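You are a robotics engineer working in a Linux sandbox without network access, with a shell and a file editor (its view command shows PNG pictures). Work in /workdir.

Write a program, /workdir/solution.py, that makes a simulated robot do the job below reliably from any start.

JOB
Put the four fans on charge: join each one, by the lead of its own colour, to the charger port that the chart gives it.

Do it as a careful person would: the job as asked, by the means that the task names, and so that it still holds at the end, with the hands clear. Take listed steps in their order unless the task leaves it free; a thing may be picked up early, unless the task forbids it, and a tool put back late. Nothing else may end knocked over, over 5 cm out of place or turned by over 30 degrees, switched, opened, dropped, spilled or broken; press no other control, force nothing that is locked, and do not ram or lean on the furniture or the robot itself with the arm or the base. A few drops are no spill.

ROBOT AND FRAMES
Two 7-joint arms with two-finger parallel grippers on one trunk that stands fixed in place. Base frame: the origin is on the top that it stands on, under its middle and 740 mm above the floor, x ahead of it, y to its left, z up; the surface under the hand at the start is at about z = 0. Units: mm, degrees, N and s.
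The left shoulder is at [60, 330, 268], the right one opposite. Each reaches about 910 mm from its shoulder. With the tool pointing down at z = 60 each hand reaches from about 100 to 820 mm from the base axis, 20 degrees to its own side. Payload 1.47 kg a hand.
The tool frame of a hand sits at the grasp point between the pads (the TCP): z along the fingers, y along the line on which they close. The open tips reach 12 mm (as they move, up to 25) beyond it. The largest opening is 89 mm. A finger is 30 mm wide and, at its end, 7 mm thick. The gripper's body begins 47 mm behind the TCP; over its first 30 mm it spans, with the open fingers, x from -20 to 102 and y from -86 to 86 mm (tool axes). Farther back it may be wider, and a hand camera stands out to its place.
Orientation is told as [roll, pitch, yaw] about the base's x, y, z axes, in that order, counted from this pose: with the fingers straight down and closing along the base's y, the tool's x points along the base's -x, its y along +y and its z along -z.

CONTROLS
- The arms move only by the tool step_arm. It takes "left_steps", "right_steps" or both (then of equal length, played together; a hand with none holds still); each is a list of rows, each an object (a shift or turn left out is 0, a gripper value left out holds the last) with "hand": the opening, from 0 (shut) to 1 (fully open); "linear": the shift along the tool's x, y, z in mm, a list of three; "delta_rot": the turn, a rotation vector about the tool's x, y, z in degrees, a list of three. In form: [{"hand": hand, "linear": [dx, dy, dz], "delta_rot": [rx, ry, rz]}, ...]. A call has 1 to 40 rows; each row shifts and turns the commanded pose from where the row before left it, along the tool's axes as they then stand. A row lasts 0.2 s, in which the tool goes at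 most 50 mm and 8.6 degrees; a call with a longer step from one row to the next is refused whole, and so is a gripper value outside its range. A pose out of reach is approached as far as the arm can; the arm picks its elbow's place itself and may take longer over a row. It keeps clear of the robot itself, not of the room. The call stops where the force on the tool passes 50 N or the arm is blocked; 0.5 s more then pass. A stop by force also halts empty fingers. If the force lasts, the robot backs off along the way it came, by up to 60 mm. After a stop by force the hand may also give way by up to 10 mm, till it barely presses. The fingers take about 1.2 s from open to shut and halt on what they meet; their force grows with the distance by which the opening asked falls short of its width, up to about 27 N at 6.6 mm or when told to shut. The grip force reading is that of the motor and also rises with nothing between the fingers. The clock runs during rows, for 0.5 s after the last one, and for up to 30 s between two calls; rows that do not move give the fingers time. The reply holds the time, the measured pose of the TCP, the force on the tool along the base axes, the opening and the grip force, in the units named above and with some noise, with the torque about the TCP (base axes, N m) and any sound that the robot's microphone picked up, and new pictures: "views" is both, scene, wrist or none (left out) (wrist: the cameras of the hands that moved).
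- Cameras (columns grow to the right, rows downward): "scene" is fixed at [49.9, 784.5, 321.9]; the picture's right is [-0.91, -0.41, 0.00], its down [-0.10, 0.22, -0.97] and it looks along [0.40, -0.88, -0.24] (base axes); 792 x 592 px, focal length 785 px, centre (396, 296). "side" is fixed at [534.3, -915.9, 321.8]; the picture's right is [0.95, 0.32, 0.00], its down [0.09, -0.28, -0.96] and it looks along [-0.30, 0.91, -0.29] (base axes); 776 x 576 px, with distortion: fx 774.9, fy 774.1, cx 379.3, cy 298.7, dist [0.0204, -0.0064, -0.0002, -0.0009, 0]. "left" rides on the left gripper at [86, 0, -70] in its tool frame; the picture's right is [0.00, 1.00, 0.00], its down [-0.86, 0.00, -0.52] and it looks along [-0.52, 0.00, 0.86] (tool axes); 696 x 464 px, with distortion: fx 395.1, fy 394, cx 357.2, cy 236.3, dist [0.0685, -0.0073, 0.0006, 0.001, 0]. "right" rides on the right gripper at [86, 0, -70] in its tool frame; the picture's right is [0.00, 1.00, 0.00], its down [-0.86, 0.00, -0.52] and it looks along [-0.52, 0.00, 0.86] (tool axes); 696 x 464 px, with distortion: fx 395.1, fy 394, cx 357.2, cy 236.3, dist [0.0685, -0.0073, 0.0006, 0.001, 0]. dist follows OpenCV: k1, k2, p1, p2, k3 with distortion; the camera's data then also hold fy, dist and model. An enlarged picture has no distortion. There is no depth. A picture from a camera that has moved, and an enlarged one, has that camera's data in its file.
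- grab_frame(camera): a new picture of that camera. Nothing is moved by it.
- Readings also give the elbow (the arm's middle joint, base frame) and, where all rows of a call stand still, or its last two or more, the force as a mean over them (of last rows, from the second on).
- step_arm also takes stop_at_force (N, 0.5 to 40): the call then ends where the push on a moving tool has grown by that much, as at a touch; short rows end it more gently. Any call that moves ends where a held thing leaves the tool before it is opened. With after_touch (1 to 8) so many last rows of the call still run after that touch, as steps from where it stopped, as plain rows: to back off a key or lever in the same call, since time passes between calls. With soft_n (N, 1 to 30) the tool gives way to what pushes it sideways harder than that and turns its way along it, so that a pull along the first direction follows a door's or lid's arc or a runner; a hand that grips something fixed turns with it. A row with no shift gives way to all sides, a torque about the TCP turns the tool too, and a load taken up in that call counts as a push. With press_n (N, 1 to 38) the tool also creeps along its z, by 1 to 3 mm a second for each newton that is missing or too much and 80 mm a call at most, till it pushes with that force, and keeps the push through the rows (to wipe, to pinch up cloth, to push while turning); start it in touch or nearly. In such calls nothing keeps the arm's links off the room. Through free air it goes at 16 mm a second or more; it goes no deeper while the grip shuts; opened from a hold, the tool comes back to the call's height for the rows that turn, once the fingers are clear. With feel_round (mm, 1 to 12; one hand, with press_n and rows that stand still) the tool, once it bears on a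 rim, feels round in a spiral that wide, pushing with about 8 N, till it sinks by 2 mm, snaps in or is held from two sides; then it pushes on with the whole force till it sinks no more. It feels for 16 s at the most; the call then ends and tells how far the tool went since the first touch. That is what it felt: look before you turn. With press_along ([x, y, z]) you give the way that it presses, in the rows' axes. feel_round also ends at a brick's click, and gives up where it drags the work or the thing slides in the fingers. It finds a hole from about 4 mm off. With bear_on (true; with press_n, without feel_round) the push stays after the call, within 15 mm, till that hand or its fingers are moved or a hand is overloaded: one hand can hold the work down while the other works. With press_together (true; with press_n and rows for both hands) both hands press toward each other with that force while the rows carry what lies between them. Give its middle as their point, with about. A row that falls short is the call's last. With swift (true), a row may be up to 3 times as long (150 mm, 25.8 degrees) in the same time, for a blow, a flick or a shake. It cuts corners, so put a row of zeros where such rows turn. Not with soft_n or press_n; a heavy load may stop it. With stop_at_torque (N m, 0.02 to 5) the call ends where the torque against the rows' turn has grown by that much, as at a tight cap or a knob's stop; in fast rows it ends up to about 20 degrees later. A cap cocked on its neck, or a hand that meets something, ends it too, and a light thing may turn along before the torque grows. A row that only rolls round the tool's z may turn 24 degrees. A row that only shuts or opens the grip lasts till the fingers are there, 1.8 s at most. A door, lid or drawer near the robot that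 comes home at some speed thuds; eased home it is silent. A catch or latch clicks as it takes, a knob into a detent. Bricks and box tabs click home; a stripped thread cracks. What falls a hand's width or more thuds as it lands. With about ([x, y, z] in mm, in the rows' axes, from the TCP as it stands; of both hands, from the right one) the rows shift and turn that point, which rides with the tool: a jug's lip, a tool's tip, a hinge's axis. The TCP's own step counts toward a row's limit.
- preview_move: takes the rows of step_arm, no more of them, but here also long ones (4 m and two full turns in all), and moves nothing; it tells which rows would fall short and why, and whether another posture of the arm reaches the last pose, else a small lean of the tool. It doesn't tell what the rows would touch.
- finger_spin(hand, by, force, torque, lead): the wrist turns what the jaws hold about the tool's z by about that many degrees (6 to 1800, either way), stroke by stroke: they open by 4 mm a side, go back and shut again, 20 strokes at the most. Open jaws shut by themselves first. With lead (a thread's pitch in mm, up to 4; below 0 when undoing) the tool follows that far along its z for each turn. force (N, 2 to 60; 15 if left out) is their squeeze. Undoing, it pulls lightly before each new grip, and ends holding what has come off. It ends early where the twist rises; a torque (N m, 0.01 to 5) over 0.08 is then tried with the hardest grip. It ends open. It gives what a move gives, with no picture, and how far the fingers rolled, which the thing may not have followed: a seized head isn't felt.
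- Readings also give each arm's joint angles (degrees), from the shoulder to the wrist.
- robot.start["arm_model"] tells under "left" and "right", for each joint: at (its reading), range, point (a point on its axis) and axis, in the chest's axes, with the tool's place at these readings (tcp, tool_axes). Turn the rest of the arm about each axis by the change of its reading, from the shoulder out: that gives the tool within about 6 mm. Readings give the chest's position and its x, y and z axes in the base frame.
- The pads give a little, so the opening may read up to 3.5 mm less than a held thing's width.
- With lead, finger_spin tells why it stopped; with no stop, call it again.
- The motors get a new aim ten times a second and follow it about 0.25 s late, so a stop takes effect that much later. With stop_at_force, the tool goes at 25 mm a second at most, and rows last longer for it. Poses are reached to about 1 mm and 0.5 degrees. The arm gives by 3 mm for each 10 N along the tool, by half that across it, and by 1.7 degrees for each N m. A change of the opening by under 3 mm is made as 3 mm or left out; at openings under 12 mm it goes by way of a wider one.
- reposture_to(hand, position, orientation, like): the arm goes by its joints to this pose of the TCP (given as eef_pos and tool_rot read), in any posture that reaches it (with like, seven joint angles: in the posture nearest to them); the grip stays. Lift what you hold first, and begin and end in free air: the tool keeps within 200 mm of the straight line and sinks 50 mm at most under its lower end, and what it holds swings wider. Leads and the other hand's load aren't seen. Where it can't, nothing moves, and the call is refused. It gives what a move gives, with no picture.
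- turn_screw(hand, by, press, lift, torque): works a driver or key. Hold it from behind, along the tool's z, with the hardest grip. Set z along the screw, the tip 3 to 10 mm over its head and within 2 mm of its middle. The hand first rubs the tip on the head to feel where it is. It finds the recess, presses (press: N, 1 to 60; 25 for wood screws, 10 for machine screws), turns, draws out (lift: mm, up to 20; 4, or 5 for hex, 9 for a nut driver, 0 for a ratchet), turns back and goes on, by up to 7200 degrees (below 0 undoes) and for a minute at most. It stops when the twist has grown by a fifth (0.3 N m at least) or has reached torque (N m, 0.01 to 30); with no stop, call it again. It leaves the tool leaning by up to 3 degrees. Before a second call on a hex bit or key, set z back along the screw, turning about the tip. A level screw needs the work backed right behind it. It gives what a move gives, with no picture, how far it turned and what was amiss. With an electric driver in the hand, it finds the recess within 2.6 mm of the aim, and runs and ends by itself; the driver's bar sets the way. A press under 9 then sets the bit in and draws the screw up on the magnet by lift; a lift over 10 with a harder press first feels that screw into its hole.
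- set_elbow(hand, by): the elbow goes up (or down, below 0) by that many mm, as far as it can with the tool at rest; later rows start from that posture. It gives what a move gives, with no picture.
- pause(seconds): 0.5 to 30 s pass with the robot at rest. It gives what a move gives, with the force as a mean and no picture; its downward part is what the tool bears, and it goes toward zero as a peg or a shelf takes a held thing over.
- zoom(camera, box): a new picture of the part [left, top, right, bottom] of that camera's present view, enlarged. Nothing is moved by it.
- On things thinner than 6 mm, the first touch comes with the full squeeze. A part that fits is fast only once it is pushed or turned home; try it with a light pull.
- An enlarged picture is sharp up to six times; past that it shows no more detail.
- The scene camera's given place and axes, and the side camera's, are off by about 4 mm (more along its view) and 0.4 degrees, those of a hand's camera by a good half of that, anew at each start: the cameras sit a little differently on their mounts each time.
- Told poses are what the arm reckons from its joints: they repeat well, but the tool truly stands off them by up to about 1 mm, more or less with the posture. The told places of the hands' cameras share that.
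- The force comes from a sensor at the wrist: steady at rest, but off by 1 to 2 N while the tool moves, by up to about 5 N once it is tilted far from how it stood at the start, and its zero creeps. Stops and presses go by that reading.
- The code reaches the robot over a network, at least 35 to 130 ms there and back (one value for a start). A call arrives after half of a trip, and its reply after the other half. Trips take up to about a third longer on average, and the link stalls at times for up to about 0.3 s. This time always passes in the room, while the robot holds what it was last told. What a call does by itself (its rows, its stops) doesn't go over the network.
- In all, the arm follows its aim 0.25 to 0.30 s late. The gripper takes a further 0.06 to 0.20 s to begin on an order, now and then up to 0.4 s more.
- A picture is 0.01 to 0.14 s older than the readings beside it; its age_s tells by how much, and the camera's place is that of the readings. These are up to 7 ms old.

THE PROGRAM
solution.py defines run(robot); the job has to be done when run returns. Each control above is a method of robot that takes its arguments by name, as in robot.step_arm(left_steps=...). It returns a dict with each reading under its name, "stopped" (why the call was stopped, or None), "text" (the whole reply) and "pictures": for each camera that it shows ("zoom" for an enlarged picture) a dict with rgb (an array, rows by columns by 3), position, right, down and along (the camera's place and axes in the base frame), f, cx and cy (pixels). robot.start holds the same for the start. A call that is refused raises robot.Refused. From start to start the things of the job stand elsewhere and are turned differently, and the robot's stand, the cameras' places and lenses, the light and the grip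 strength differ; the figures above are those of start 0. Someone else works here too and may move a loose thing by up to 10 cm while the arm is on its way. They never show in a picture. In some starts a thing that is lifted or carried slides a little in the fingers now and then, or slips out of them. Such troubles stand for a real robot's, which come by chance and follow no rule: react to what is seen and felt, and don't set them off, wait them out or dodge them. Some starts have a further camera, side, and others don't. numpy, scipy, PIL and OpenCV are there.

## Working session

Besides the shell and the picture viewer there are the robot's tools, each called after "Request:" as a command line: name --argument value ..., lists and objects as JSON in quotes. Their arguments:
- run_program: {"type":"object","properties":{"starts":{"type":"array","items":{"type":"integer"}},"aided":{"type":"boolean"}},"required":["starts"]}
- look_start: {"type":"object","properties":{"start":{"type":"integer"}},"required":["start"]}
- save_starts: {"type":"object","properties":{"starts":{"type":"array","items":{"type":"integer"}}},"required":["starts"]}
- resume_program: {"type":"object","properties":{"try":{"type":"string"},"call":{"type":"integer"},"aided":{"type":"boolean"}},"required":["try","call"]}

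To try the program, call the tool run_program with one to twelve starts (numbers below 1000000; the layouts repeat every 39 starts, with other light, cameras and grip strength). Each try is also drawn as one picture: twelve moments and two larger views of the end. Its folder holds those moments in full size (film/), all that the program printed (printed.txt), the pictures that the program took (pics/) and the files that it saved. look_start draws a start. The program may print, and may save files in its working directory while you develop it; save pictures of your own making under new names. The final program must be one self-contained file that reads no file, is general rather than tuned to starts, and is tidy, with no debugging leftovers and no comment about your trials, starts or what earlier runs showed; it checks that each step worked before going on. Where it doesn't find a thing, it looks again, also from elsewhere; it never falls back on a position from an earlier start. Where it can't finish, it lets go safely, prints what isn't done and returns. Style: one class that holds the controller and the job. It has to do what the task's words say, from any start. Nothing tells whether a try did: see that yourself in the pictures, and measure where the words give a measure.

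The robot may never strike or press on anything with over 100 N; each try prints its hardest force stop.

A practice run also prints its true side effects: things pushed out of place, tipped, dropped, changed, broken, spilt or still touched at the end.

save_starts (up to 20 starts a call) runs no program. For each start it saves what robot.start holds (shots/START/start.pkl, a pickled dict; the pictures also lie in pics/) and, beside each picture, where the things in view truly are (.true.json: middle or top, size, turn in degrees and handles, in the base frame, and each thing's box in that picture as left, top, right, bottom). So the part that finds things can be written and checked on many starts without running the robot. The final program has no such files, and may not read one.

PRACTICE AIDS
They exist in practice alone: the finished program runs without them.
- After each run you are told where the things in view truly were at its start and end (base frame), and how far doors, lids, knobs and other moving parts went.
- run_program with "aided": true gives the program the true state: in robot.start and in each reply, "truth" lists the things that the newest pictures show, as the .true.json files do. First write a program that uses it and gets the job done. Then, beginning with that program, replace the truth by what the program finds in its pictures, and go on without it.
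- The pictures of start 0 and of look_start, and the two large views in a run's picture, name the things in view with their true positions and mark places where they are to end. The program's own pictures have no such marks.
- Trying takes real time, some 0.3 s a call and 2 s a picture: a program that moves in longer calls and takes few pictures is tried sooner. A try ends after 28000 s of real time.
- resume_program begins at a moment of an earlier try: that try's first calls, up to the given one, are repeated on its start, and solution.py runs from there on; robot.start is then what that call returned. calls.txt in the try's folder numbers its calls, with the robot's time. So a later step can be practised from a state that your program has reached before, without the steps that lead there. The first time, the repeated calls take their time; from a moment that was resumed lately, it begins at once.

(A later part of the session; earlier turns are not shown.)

```bash
cd /workdir && ls && wc -l src/* *.py && cat src/a_head.py
```

```text
exp1.py
fake.py
kin.py
lib.py
m1.py
pics
runs
sh.py
sheet.py
shots
solution.py
src
start0
tl.py
v
  170 src/a_head.py
   53 src/b_see.py
  211 src/c_move.py
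   26 exp1.py
   17 fake.py
   30 kin.py
   54 lib.py
   24 m1.py
    9 sh.py
   10 sheet.py
  460 solution.py
   22 tl.py
 1086 total
"""Puts four hand fans on charge, each by the lead of its colour, at the port that the chart names.

The hand cameras find the fans, the charger, the chart and the plugs. A plug is pinched by its
sides with the hand aslant, turned nose down, measured in the fingers against its socket and
pushed home until it snaps. Lengths are in mm, forces in N; angles are in radians unless named
otherwise.
"""
from types import SimpleNamespace as Record

import cv2
import numpy as np
from scipy.optimize import least_squares
from scipy.spatial.transform import Rotation

HANDS = ("left", "right")
SIDE = {"left": 1, "right": -1}
UP = np.array([0.0, 0.0, 1.0])
FINGERS_DOWN = np.diag([-1.0, 1.0, -1.0])

# Hue range (degrees) and least saturation of each colour.
COLOURS = {"pink": (312, 362, 0.20), "teal": (167, 194, 0.40),
           "yellow": (36, 64, 0.40), "blue": (203, 232, 0.30)}

# A plug's frame lies in the middle of its body's front face: x towards the nose, y across its
# width, z across its thickness. "slot" is the length and breadth of the socket that takes it.
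PLUGS = {"large": Record(width=17.0, nose=9.0, nose_width=12.0, slot=(12.9, 5.5)),
         "small": Record(width=13.0, nose=6.5, nose_width=8.3, slot=(9.2, 3.4))}
BODY_LENGTH, BODY_THICKNESS, BODY_ROUNDING, BOOT_LENGTH = 28.0, 9.0, 2.0, 10.0
PORT_COUNT, PORT_PITCH, CHARGER_TOP = 6, 36.0, 30.0
FAN_TOP, FAN_HEAD_OFFSET, FAN_HEAD_RADIUS = 42.2, 58.5, 46.0
CHART_LEAN, CHART_HALF_WIDTH, CHART_LENGTH = np.radians(31.0), 211.0, 310.0

FULL_OPENING = 88.8
FINGER_HALF_WIDTH, FINGER_TIP = 15.0, 25.0
EASY_POSTURE = np.radians([60.0, 0.0, -40.0, 125.0, 0.0, 80.0])


# ---------------------------------------------------------------------------------------------
# Geometry

def unit(vector):
    vector = np.asarray(vector, float)
    return vector / np.linalg.norm(vector, axis=-1, keepdims=True)


def level(angle):
    """The level unit vector at this angle from the base's x."""
    return np.array([np.cos(angle), np.sin(angle), 0.0])


def frame(x, z):
    """The axes (as columns) with this x and with z as near as can be to the given one."""
    x = unit(x)
    y = unit(np.cross(z, x))
    return np.stack([x, y, np.cross(x, y)], 1)


def turn(vector):
    return Rotation.from_rotvec(vector).as_matrix()


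def turn_between(first, second):
    """The rotation vector, in the first frame's axes, that takes it to the second."""
    return Rotation.from_matrix(first.T @ second).as_rotvec()


def prism(middle, half, axes=None, rounding=0.0):
    """An obstacle: a box whose outline in x and y is grown by the rounding."""
    return np.concatenate([middle, half, [rounding], (np.eye(3) if axes is None else axes).ravel()])


def distance_to(prisms, points):
    """The signed distance from each point to the nearest prism."""
    nearest = np.full(points.shape[:-1], np.inf)
    for solid in prisms:
        gap = np.abs((points - solid[:3]) @ solid[7:].reshape(3, 3)) - solid[3:6]
        flat = (np.hypot(np.maximum(gap[..., 0], 0), np.maximum(gap[..., 1], 0))
                + np.minimum(np.maximum(gap[..., 0], gap[..., 1]), 0) - solid[6])
        nearest = np.minimum(nearest, np.hypot(np.maximum(flat, 0), np.maximum(gap[..., 2], 0))
                             + np.minimum(np.maximum(flat, gap[..., 2]), 0))
    return nearest


# ---------------------------------------------------------------------------------------------
# The arm

def arm_chain(model, chest, chest_axes):
    """The joints of one arm in the base frame."""
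    axes = unit(np.array(model["axis"]) @ chest_axes)
    cross = np.array([np.cross(np.eye(3), axis) for axis in axes])
    tool = np.array(model["tool_axes"]) @ chest_axes
    low, high = np.radians(model["range"]).T
    return Record(zero=np.radians(model["at"]), low=low, high=high, axes=axes, cross=cross,
                  points=np.array(model["point"]) @ chest_axes + chest,
                  tcp=np.array(model["tcp"]) @ chest_axes + chest, tool=frame(tool[0], tool[2]))


def forward(chain, joints):
    """The TCP, the tool's axes, the joints' places and their axes, for any number of postures."""
    change = joints - chain.zero
    spin = np.broadcast_to(np.eye(3), joints.shape[:-1] + (3, 3))
    shift = np.zeros(joints.shape[:-1] + (3,))
    points, axes = [], []
    for i, cross in enumerate(chain.cross):
        points.append(spin @ chain.points[i] + shift)
        axes.append(spin @ chain.axes[i])
        angle = change[..., i, None, None]
        spin = spin @ (np.eye(3) + np.sin(angle) * cross + (1 - np.cos(angle)) * (cross @ cross))
        shift = points[-1] - spin @ chain.points[i]
    return spin @ chain.tcp + shift, spin @ chain.tool, np.stack(points, -2), np.stack(axes, -2)


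def inverse(chain, joints, position, tool=None, rounds=25):
    """Moves each posture to the pose (to the position alone without tool); tells which arrived.

    The last joint is left free to pass its range.
    """
    for remaining in range(rounds, -1, -1):
        tcp, now, points, axes = forward(chain, joints)
        error = (position - tcp) / 300
        jacobian = np.cross(axes, tcp[:, None] - points) / 300
        if tool is not None:
            twist = Rotation.from_matrix(tool @ now.swapaxes(1, 2)).as_rotvec()
            error, jacobian = np.hstack([error, twist]), np.concatenate([jacobian, axes], 2)
        arrived = np.linalg.norm(error, axis=1) < 1e-3
        if arrived.all() or not remaining:
            return joints, arrived
        damped = jacobian.swapaxes(1, 2) @ jacobian + 1e-3 * np.eye(error.shape[1])
        step = (jacobian @ np.linalg.solve(damped, error[..., None]))[..., 0]
        joints = joints + step * np.minimum(1, 0.5 / (np.abs(step).max(1, keepdims=True) + 1e-9))
        joints[:, :6] = np.clip(joints[:, :6], chain.low[:6], chain.high[:6])


def joint_margin(chain, joints):
    return np.minimum(joints - chain.low, chain.high - joints).min(-1)


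def hand_spheres(opening):
    """Spheres (x, y, z, radius in the tool's frame) that cover the hand, with a margin."""
    half = opening / 2
    paired = [(x, half + 3.5, z, 3.5) for x in (-11.5, 0, 11.5) for z in (21.5, 8, -6)]
    paired += [(0, half + 7, 11, 7), (0, half + 8, -4, 9), (0, half + 17, -22, 14),
               (0, half / 2 + 35, -40, 14), (6, 24, -62, 30), (4, 22, -95, 35), (1, 14, -130, 41),
               (-43, 9, -89, 19), (-43, 9, -109, 19)]
    single = [(93, 0, -81, 22), (72, 0, -97, 11), (52, 0, -110, 11),
              (0, 0, -170, 48), (0, 0, -210, 52), (0, 0, -250, 56)]
    return np.array(paired + [(x, -y, z, r) for x, y, z, r in paired] + single, float)


def arm_spheres(points):
    """The middles and radii of spheres that cover the forearm and the elbow."""
    elbow, wrist = points[..., 3, None, :], points[..., 5, None, :]
    share = np.array([0.0, 0.25, 0.5, 0.75, 1.0])[:, None]
    return wrist + share * (elbow - wrist), np.array([72.0, 68.0, 62.0, 75.0, 100.0])


def robot_solids(chains):
    """The bench top and the robot's fixed parts: the mast between the arms and their columns."""
    lean = np.radians(15.0)
    pole = np.array([-np.sin(lean), 0, np.cos(lean)])
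    solids = [prism([0, 0, -50], [3000, 3000, 50]),
              prism([0, 0, 21], [0, 0, 21], rounding=56), prism([0, 0, 65], [0, 0, 25], rounding=48),
              prism([-18, 0, 99], [96, 30, 12]),
              prism(np.array([-3, 0, 110]) + 400 * pole, [0, 0, 400], frame(np.cross([0, 1, 0], pole), pole), 24)]
    for chain in chains:
        x, y, z = chain.points[0]
        solids += [prism([x, y, 6], [0, 0, 6], rounding=64), prism([x - 65, y, 35], [30, 25, 25]),
                   prism([x, y, z / 2], [0, 0, z / 2], rounding=48),
                   prism([x, y, z - 5], [0, 0, 55], rounding=62)]
    return solids
```

```bash
cd /workdir && cat src/b_see.py && cat src/c_move.py && cat exp1.py && cat fake.py && cat tl.py sh.py sheet.py
```

```text
# ---------------------------------------------------------------------------------------------
# Pictures

def as_view(picture):
    """A picture with its camera, as the robot tells it."""
    axes = frame(picture["right"], picture["along"])
    return Record(rgb=picture["rgb"], origin=np.array(picture["position"], float), axes=axes,
                  focal=np.array([picture["f"], picture.get("fy", picture["f"])]),
                  centre=np.array([picture["cx"], picture["cy"]]),
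                  dist=np.array(picture.get("dist", np.zeros(5)), float))


def remounted(view, mount):
    """The view with its camera shifted and turned by the mount's error (camera axes)."""
    return Record(**{**vars(view), "origin": view.origin + view.axes @ mount[:3],
                     "axes": view.axes @ turn(mount[3:])})


def project(view, points):
    local = (points - view.origin) @ view.axes
    depth = np.maximum(local[..., 2], 1.0)
    x, y = np.clip(local[..., 0] / depth, -1.8, 1.8), np.clip(local[..., 1] / depth, -1.8, 1.8)
    k1, k2, p1, p2, k3 = view.dist
    square = x * x + y * y
    gain = 1 + square * (k1 + square * (k2 + square * k3))
    bent = np.stack([x * gain + 2 * p1 * x * y + p2 * (square + 2 * x * x),
                     y * gain + p1 * (square + 2 * y * y) + 2 * p2 * x * y], -1)
    return bent * view.focal + view.centre


def in_picture(view, pixels, border=0.0):
    size = np.array(view.rgb.shape[1::-1]) - 1
    return ((pixels >= border) & (pixels <= size - border)).all(-1)


def sample(image, pixels):
    """The image's values at a grid of pixels; zero outside."""
    pixels = pixels.astype(np.float32)
    return cv2.remap(image, pixels[..., 0], pixels[..., 1], cv2.INTER_LINEAR)


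def rectify(view, middle, axes, half, step):
    """The view laid flat on a plane: columns run along the axes' x and rows along their y."""
    xs, ys = (np.arange(-round(h / step), round(h / step) + 1) * step for h in half)
    points = middle + xs[None, :, None] * axes[:, 0] + ys[:, None, None] * axes[:, 1]
    return sample(view.rgb, project(view, points)), points


def at_height(view, point, height):
    """Where the line of sight through the point has this height."""
    return view.origin + (point - view.origin) * (height - view.origin[2]) / (point[2] - view.origin[2])


class FanCharging:
    """The robot's controls, the planning of its moves, and the job."""

    def __init__(self, robot):
        self.robot = robot
        self.state = robot.start
        chest, chest_axes = np.array(self.state["chest position"]), np.array(self.state["chest axes"])
        self.chain = {h: arm_chain(self.state["arm_model"][h], chest, chest_axes) for h in HANDS}
        self.lens = {h: self.in_tool(h, as_view(self.state["pictures"][h])) for h in HANDS}
        self.mount = {h: np.zeros(6) for h in HANDS}
        self.solids = robot_solids(self.chain.values())
        self.solids += [prism(picture["position"], [40, 40, 40])
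                        for name, picture in self.state["pictures"].items() if name not in HANDS]
        self.furniture = [prism([550, 0, 0], [400, 450, 210])]
        self.random = np.random.default_rng(0)
        self.sockets = {}
        self.seated = set()

    # -----------------------------------------------------------------------------------------
    # Readings and controls

    def act(self, control, **arguments):
        self.state = getattr(self.robot, control)(**arguments)
        return self.state

    def pose(self, hand):
        angles = Rotation.from_euler("xyz", self.state[f"{hand}_tool_rot"], degrees=True)
        return np.array(self.state[f"{hand}_eef_pos"]), angles.as_matrix() @ FINGERS_DOWN

    def joints(self, hand):
        return np.radians(self.state[f"{hand}_joint angles"])

    def force(self, hand):
        return np.array(self.state[f"{hand}_force"])

    def opening(self, hand):
        return self.state[f"{hand}_grip_width"]

    def in_tool(self, hand, view):
        """The view's camera in the tool's frame."""
        tcp, tool = self.pose(hand)
        return Record(**{**vars(view), "origin": (view.origin - tcp) @ tool, "axes": tool.T @ view.axes})

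    def set_opening(self, hand, width):
        self.act("step_arm", **{f"{hand}_steps": [{"hand": float(np.clip(width / FULL_OPENING, 0, 1))}]})

    def glide(self, hand, position, tool=None, step=30.0, still=0, **options):
        """Moves the tool along a straight line; tells why it was stopped, if it was."""
        start, now = self.pose(hand)
        shift = position - start
        twist = np.zeros(3) if tool is None else turn_between(now, tool)
        count = int(np.clip(np.ceil(max(np.linalg.norm(shift) / step, np.linalg.norm(twist) / 0.12)), 1, 40 - still))
        rows = [{"linear": (shift @ now @ turn(twist * i / count) / count).tolist(),
                 "delta_rot": np.degrees(twist / count).tolist()} for i in range(count)]
        return self.act("step_arm", **{f"{hand}_steps": rows + [{}] * still}, **options)["stopped"]

    def rest(self):
        self.act("pause", seconds=0.5)

    def picture(self, hand):
        reply = self.robot.grab_frame(camera=hand)
        return remounted(as_view(reply["pictures"][hand]), self.mount[hand])

    def close_up(self, hand, point, radius):
        """An enlarged picture of what lies within the radius of the point."""
        tcp, tool = self.pose(hand)
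        lens = remounted(self.lens[hand], self.mount[hand])
        local = (point - tcp) @ tool
        size = np.array(lens.rgb.shape[1::-1])
        tall = np.clip(2 * radius * lens.focal[1] / ((local - lens.origin) @ lens.axes[:, 2]), size[1] / 6, size[1])
        half = size * tall / size[1] / 2
        middle = np.clip(project(lens, local), half, size - half)
        box = np.round(np.concatenate([middle - half, middle + half])).astype(int).tolist()
        return remounted(as_view(self.robot.zoom(camera=hand, box=box)["pictures"]["zoom"]), self.mount[hand])

    # -----------------------------------------------------------------------------------------
    # Planning and making free moves

    def obstacles(self):
        """Everything that stands still, with the plugs that are already in their sockets."""
        standing = [prism(self.sockets[key].place + UP * 22, [5, 9, 22], self.sockets[key].axes)
                    for key in self.seated]
        return self.solids + self.furniture + standing

    def covering(self, hand, joints, opening):
        """The middles and radii of the spheres that cover the arm in these postures."""
        tcp, tool, points, _ = forward(self.chain[hand], joints)
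        spheres = hand_spheres(opening)
        links, link_radii = arm_spheres(points)
        middles = np.concatenate([tcp[..., None, :] + spheres[:, :3] @ tool.swapaxes(-1, -2), links], -2)
        return middles, np.concatenate([spheres[:, 3], link_radii])

    def clearance(self, hand, joints, opening, alone=False):
        """How far the arm stays from everything else in each posture; alone: the other arm aside."""
        middles, radii = self.covering(hand, joints, opening)
        gap = (distance_to(self.obstacles(), middles) - radii).min(-1)
        points = forward(self.chain[hand], joints)[2]
        for share in (0.35, 0.7):
            upper_arm = points[..., 1, None, :] * (1 - share) + points[..., 2, None, :] * share
            reach = np.linalg.norm(middles[..., :-5, :] - upper_arm, axis=-1) - radii[:-5] - 50
            gap = np.minimum(gap, reach.min(-1))
        if not alone:
            other = HANDS[hand == "left"]
            theirs, their_radii = self.covering(other, self.joints(other), self.opening(other))
            big, their_big = radii > 12, their_radii > 12
            apart = np.linalg.norm(middles[..., big, None, :] - theirs[their_big], axis=-1)
            gap = np.minimum(gap, (apart - radii[big, None] - their_radii[their_big] - 20).min((-1, -2)))
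        return gap

    def postures(self, hand, position, tool, opening, drop=0.0, alone=False):
        """Postures that hold the pose, and the same pose lower by drop; with how awkward each is."""
        chain = self.chain[hand]
        if distance_to(self.obstacles(), position - UP * drop + hand_spheres(opening)[:, :3] @ tool.T).min() < 0:
            return np.empty((0, 7)), np.empty(0)
        seeds = self.random.uniform(np.radians([-40, -80, -110, 70, -80, 30, -180]),
                                    np.radians([150, 70, 50, 160, 80, 130, 180]), (48, 7))
        joints, arrived = inverse(chain, np.vstack([seeds, self.joints(hand)]), position, tool)
        joints = joints[arrived]
        joints[:, 6] = (joints[:, 6] + np.pi) % (2 * np.pi) - np.pi
        cost, lower = np.zeros(len(joints)), joints
        for depth in sorted({0.0, drop / 2, drop}):
            if not len(joints):
                break
            lower, arrived = inverse(chain, lower, position - UP * depth, tool)
            gap, margin = self.clearance(hand, lower, opening, alone), joint_margin(chain, lower)
            cost = np.maximum(cost, 8 * np.maximum(0.3 - margin, 0) + 8 * np.maximum(lower[:, 3] - 2.75, 0)
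                              + 4 * np.maximum(0.6 - lower[:, 5], 0))
            fit = arrived & (gap > 0) & (margin > 0.07) & (lower[:, 3] < 2.97) & (lower[:, 5] > 0.15)
            joints, lower, cost = joints[fit], lower[fit], cost[fit]
        return joints, cost + 0.25 * np.linalg.norm(joints[:, :6] - EASY_POSTURE, axis=1)

    @staticmethod
    def effort(start, goal):
        """What a move between postures costs; the last joint counts less than the others."""
        return 0.5 * np.linalg.norm((goal - start) * [1, 1, 1, 1, 1, 1, 0.3], axis=-1)

    def route(self, hand, start, goal, opening, lifts=(0, 50, 130), alone=False):
        """Postures to pass through so that the TCP goes straight, or over an arch, and hits nothing."""
        chain = self.chain[hand]
        ends = forward(chain, np.stack([start, goal]))[0]
        count = int(max(np.abs(goal - start).max() / 0.12, np.linalg.norm(ends[1] - ends[0]) / 20, 4)) + 1
        share = np.linspace(0, 1, count)[:, None]
        least = min(0.0, self.clearance(hand, start, opening, alone) - 0.5)
        for lift in lifts:
            line = ends[0] + share * (ends[1] - ends[0]) + UP * lift * np.minimum(1, 4 * np.minimum(share, 1 - share))
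            path, arrived = inverse(chain, start + share * (goal - start), line)
            if not (arrived.all() and np.abs(np.diff(path, axis=0)).max() < 0.4 and path[1:, 3].max() < 3.0
                    and joint_margin(chain, path[1:]).min() > 0.01
                    and self.clearance(hand, path, opening, alone).min() > least):
                continue
            stops, at = [], 0
            while at < count - 1:
                for to in range(count - 1, at, -1):
                    cut = np.linspace(path[at], path[to], to - at + 1)
                    stray = forward(chain, cut)[0] - line[at:to + 1]
                    if (np.abs(stray).max() < 35 and stray[:, 2].min() > -10
                            and self.clearance(hand, cut, opening, alone).min() > least):
                        break
                stops.append(path[to])
                at = to
            return stops
        return None

    def follow(self, hand, stops):
        """Goes through the postures; tells whether the arm came to the last one."""
        for joints in stops:
            tcp, tool, _, _ = forward(self.chain[hand], joints)
            angles = Rotation.from_matrix(tool @ FINGERS_DOWN).as_euler("xyz", degrees=True)
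            try:
                self.act("reposture_to", hand=hand, position=tcp.tolist(), orientation=angles.tolist(),
                         like=np.degrees(joints).tolist())
            except self.robot.Refused as why:
                print("   refused", hand, np.degrees(joints).round(), why)  # DEBUG
                return False
            print("   at", hand, self.state["time"], tcp.round(), np.degrees(joints).round(), np.degrees(self.joints(hand) - joints).round(), self.state["stopped"])  # DEBUG
            if self.state["stopped"] or np.linalg.norm(self.pose(hand)[0] - tcp) > 8:
                return False
        return True

    def travel(self, hand, goals, costs):
        """Takes the empty hand to the best of these postures that it can get to."""
        failures = 0
        for index in np.argsort(costs + self.effort(self.joints(hand), goals))[:16]:
            stops = self.route(hand, self.joints(hand), goals[index], self.opening(hand))
            if stops is not None:
                if self.follow(hand, stops):
                    return True
                failures += 1
                if failures == 3:
                    break
        return False

    def look_at(self, hand, point, distance, headings=None, slant=0.0):
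        """Brings the hand's camera to face the point from above; gives its picture, or None.

        A heading is the way from the camera towards the fingers; slant tips the view that way.
        """
        lens = self.lens[hand]
        goals, costs = [], []
        for heading in np.radians(np.arange(0, 360, 45)) if headings is None else headings:
            along = level(heading) * np.sin(slant) - UP * np.cos(slant)
            tool = frame(np.cross(UP, level(heading)), along) @ lens.axes.T
            found = self.postures(hand, point - distance * along - tool @ lens.origin, tool, self.opening(hand) + 30)
            goals.append(found[0])
            costs.append(found[1])
        if not self.travel(hand, np.vstack(goals), np.concatenate(costs)):
            return None
        self.rest()
        return self.picture(hand)

def run(robot):
    job=FanCharging(robot)
    T={t['name']:t for t in robot.start['truth']}
    f=[t for n,t in T.items() if n=='teal hand fan'][0]
    x0,yc=f['centre'][0]-10,f['centre'][1]-53
    for h in HANDS:
        job.look_at(h,np.array([250,SIDE[h]*380,0.]),400,[0,0.8,-0.8])
    job.furniture=[prism([x0+9,yc,0],[106,220,55]),prism([x0-170,yc,0],[36,142,30]),prism([x0+470,0,0],[100,2000,2000]),prism([x0+290,yc+24,0],[160,211,265])]
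    for h in HANDS:
        s=SIDE[h]
        if h=='left':
            job.look_at(h,np.array([330,0,0.]),450,[0,-0.8*s])
            job.look_at(h,np.array([x0+230,yc+24,190.]),440,[0],np.radians(58))
        c=np.array([x0-80,yc,35.])
        job.look_at(h,c,270,[0,-0.4*s])
        job.look_at(h,c,300,[-1.57*s],np.radians(25))
        job.look_at(h,c-[40,0,0],230,[np.pi],np.radians(45))
        for c in (['pink','teal'] if h=='left' else ['yellow','blue']):
            for z in ('large','small'):
                t=T[f'{z} {c} plug'];P=np.array(t['centre'])
                if (z=='large')==(c in('pink','yellow')):
                    v=job.look_at(h,P,190,[np.radians(t['yaw']+90)],np.radians(-10))
                    print(t['name'],v is not None)
                    if v is not None: job.close_up(h,P,36)
        job.look_at(h,np.array([250,SIDE[h]*380,0.]),400,[0,0.8,-0.8])
import pickle,json,glob,numpy as np
from scipy.spatial.transform import Rotation
import solution as S
def truth(i):
    T={}
    for f in glob.glob(f'shots/{i}/pics/*.true.json'):
        for t in json.load(open(f))['things']: T[t['name']]=t
    return T
class Fake:
    class Refused(Exception): pass
    def __init__(s,i):
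        s.start=pickle.load(open(f'shots/{i}/start.pkl','rb')); s.start['truth']=list(truth(i).values()); s.st=dict(s.start)
    def reposture_to(s,hand,position,orientation,like):
        s.st=dict(s.st); s.st[hand+'_eef_pos']=position; s.st[hand+'_tool_rot']=orientation; s.st[hand+'_joint angles']=like; return s.st
    def pause(s,**k): return s.st
    def grab_frame(s,camera): return s.start
    def zoom(s,camera,box): return {'pictures':{'zoom':s.start['pictures'][camera]}}
import json,glob,numpy as np,cv2
from lib import *
def load(run,name):
    f=glob.glob(f'runs/{run}*/pics/{name}*.json');f=[x for x in f if 'true' not in x][0]
    p=json.load(open(f))
    for k in('position','right','down','along','dist'):
        if k in p:p[k]=np.array(p[k],float)
    p['rgb']=cv2.imread(f[:-5]+'.png')[:,:,::-1].copy()
    return p
def ortho(pic,o,ex,ey,xr,yr,res):
    xs=np.arange(xr[0],xr[1],res);ys=np.arange(yr[0],yr[1],res)
    P=np.asarray(o,float)+xs[None,:,None]*np.asarray(ex,float)+ys[:,None,None]*np.asarray(ey,float)
    uv=project(pic,P).astype(np.float32)
    return cv2.remap(pic['rgb'],uv[...,0],uv[...,1],cv2.INTER_LINEAR)
def grid(im,xr,yr,res,step):
    im=im.copy()
    for x in np.arange(np.ceil(xr[0]/step)*step,xr[1],step):
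        u=int(round((x-xr[0])/res)); im[:,u]=im[:,u]*0.6+np.array([100,0,0]); cv2.putText(im,f'{x:g}',(u+2,10),0,0.35,(255,255,0),1)
    for y in np.arange(np.ceil(yr[0]/step)*step,yr[1],step):
        u=int(round((y-yr[0])/res)); im[u]=im[u]*0.6+np.array([100,0,0]); cv2.putText(im,f'{y:g}',(2,u-2),0,0.35,(255,255,0),1)
    return im
def save(im,f='v/o.png'): cv2.imwrite(f,im[:,:,::-1])
import sys,glob,os,cv2
from sheet import sheet
# usage: sh.py run cols width pattern...
run=glob.glob(f'runs/{sys.argv[1]}*')[0]
cols,w=int(sys.argv[2]),int(sys.argv[3])
fs=[]
for p in sys.argv[4:]: fs+=sorted(glob.glob(f'{run}/{p}' if '/' in p or p.endswith('.png') else f'{run}/pics/{p}*.png'))
sheet([cv2.imread(f)[:,:,::-1] for f in fs],cols,w,'v/o.png',[os.path.basename(f)[:-4] for f in fs])
print(len(fs))
import sys,pickle,numpy as np,cv2
def sheet(ims,cols,w,out,labels=None):
    t=[]
    h=int(ims[0].shape[0]*w/ims[0].shape[1])
    for i,im in enumerate(ims):
        a=cv2.resize(im,(w,h),interpolation=cv2.INTER_AREA if im.shape[1]>w else cv2.INTER_CUBIC).copy()
        if labels: cv2.putText(a,str(labels[i]),(5,20),0,0.6,(255,0,0),2)
        t.append(a)
    while len(t)%cols: t.append(np.zeros_like(t[0]))
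    cv2.imwrite(out,np.vstack([np.hstack(t[i:i+cols]) for i in range(0,len(t),cols)])[:,:,::-1])
```

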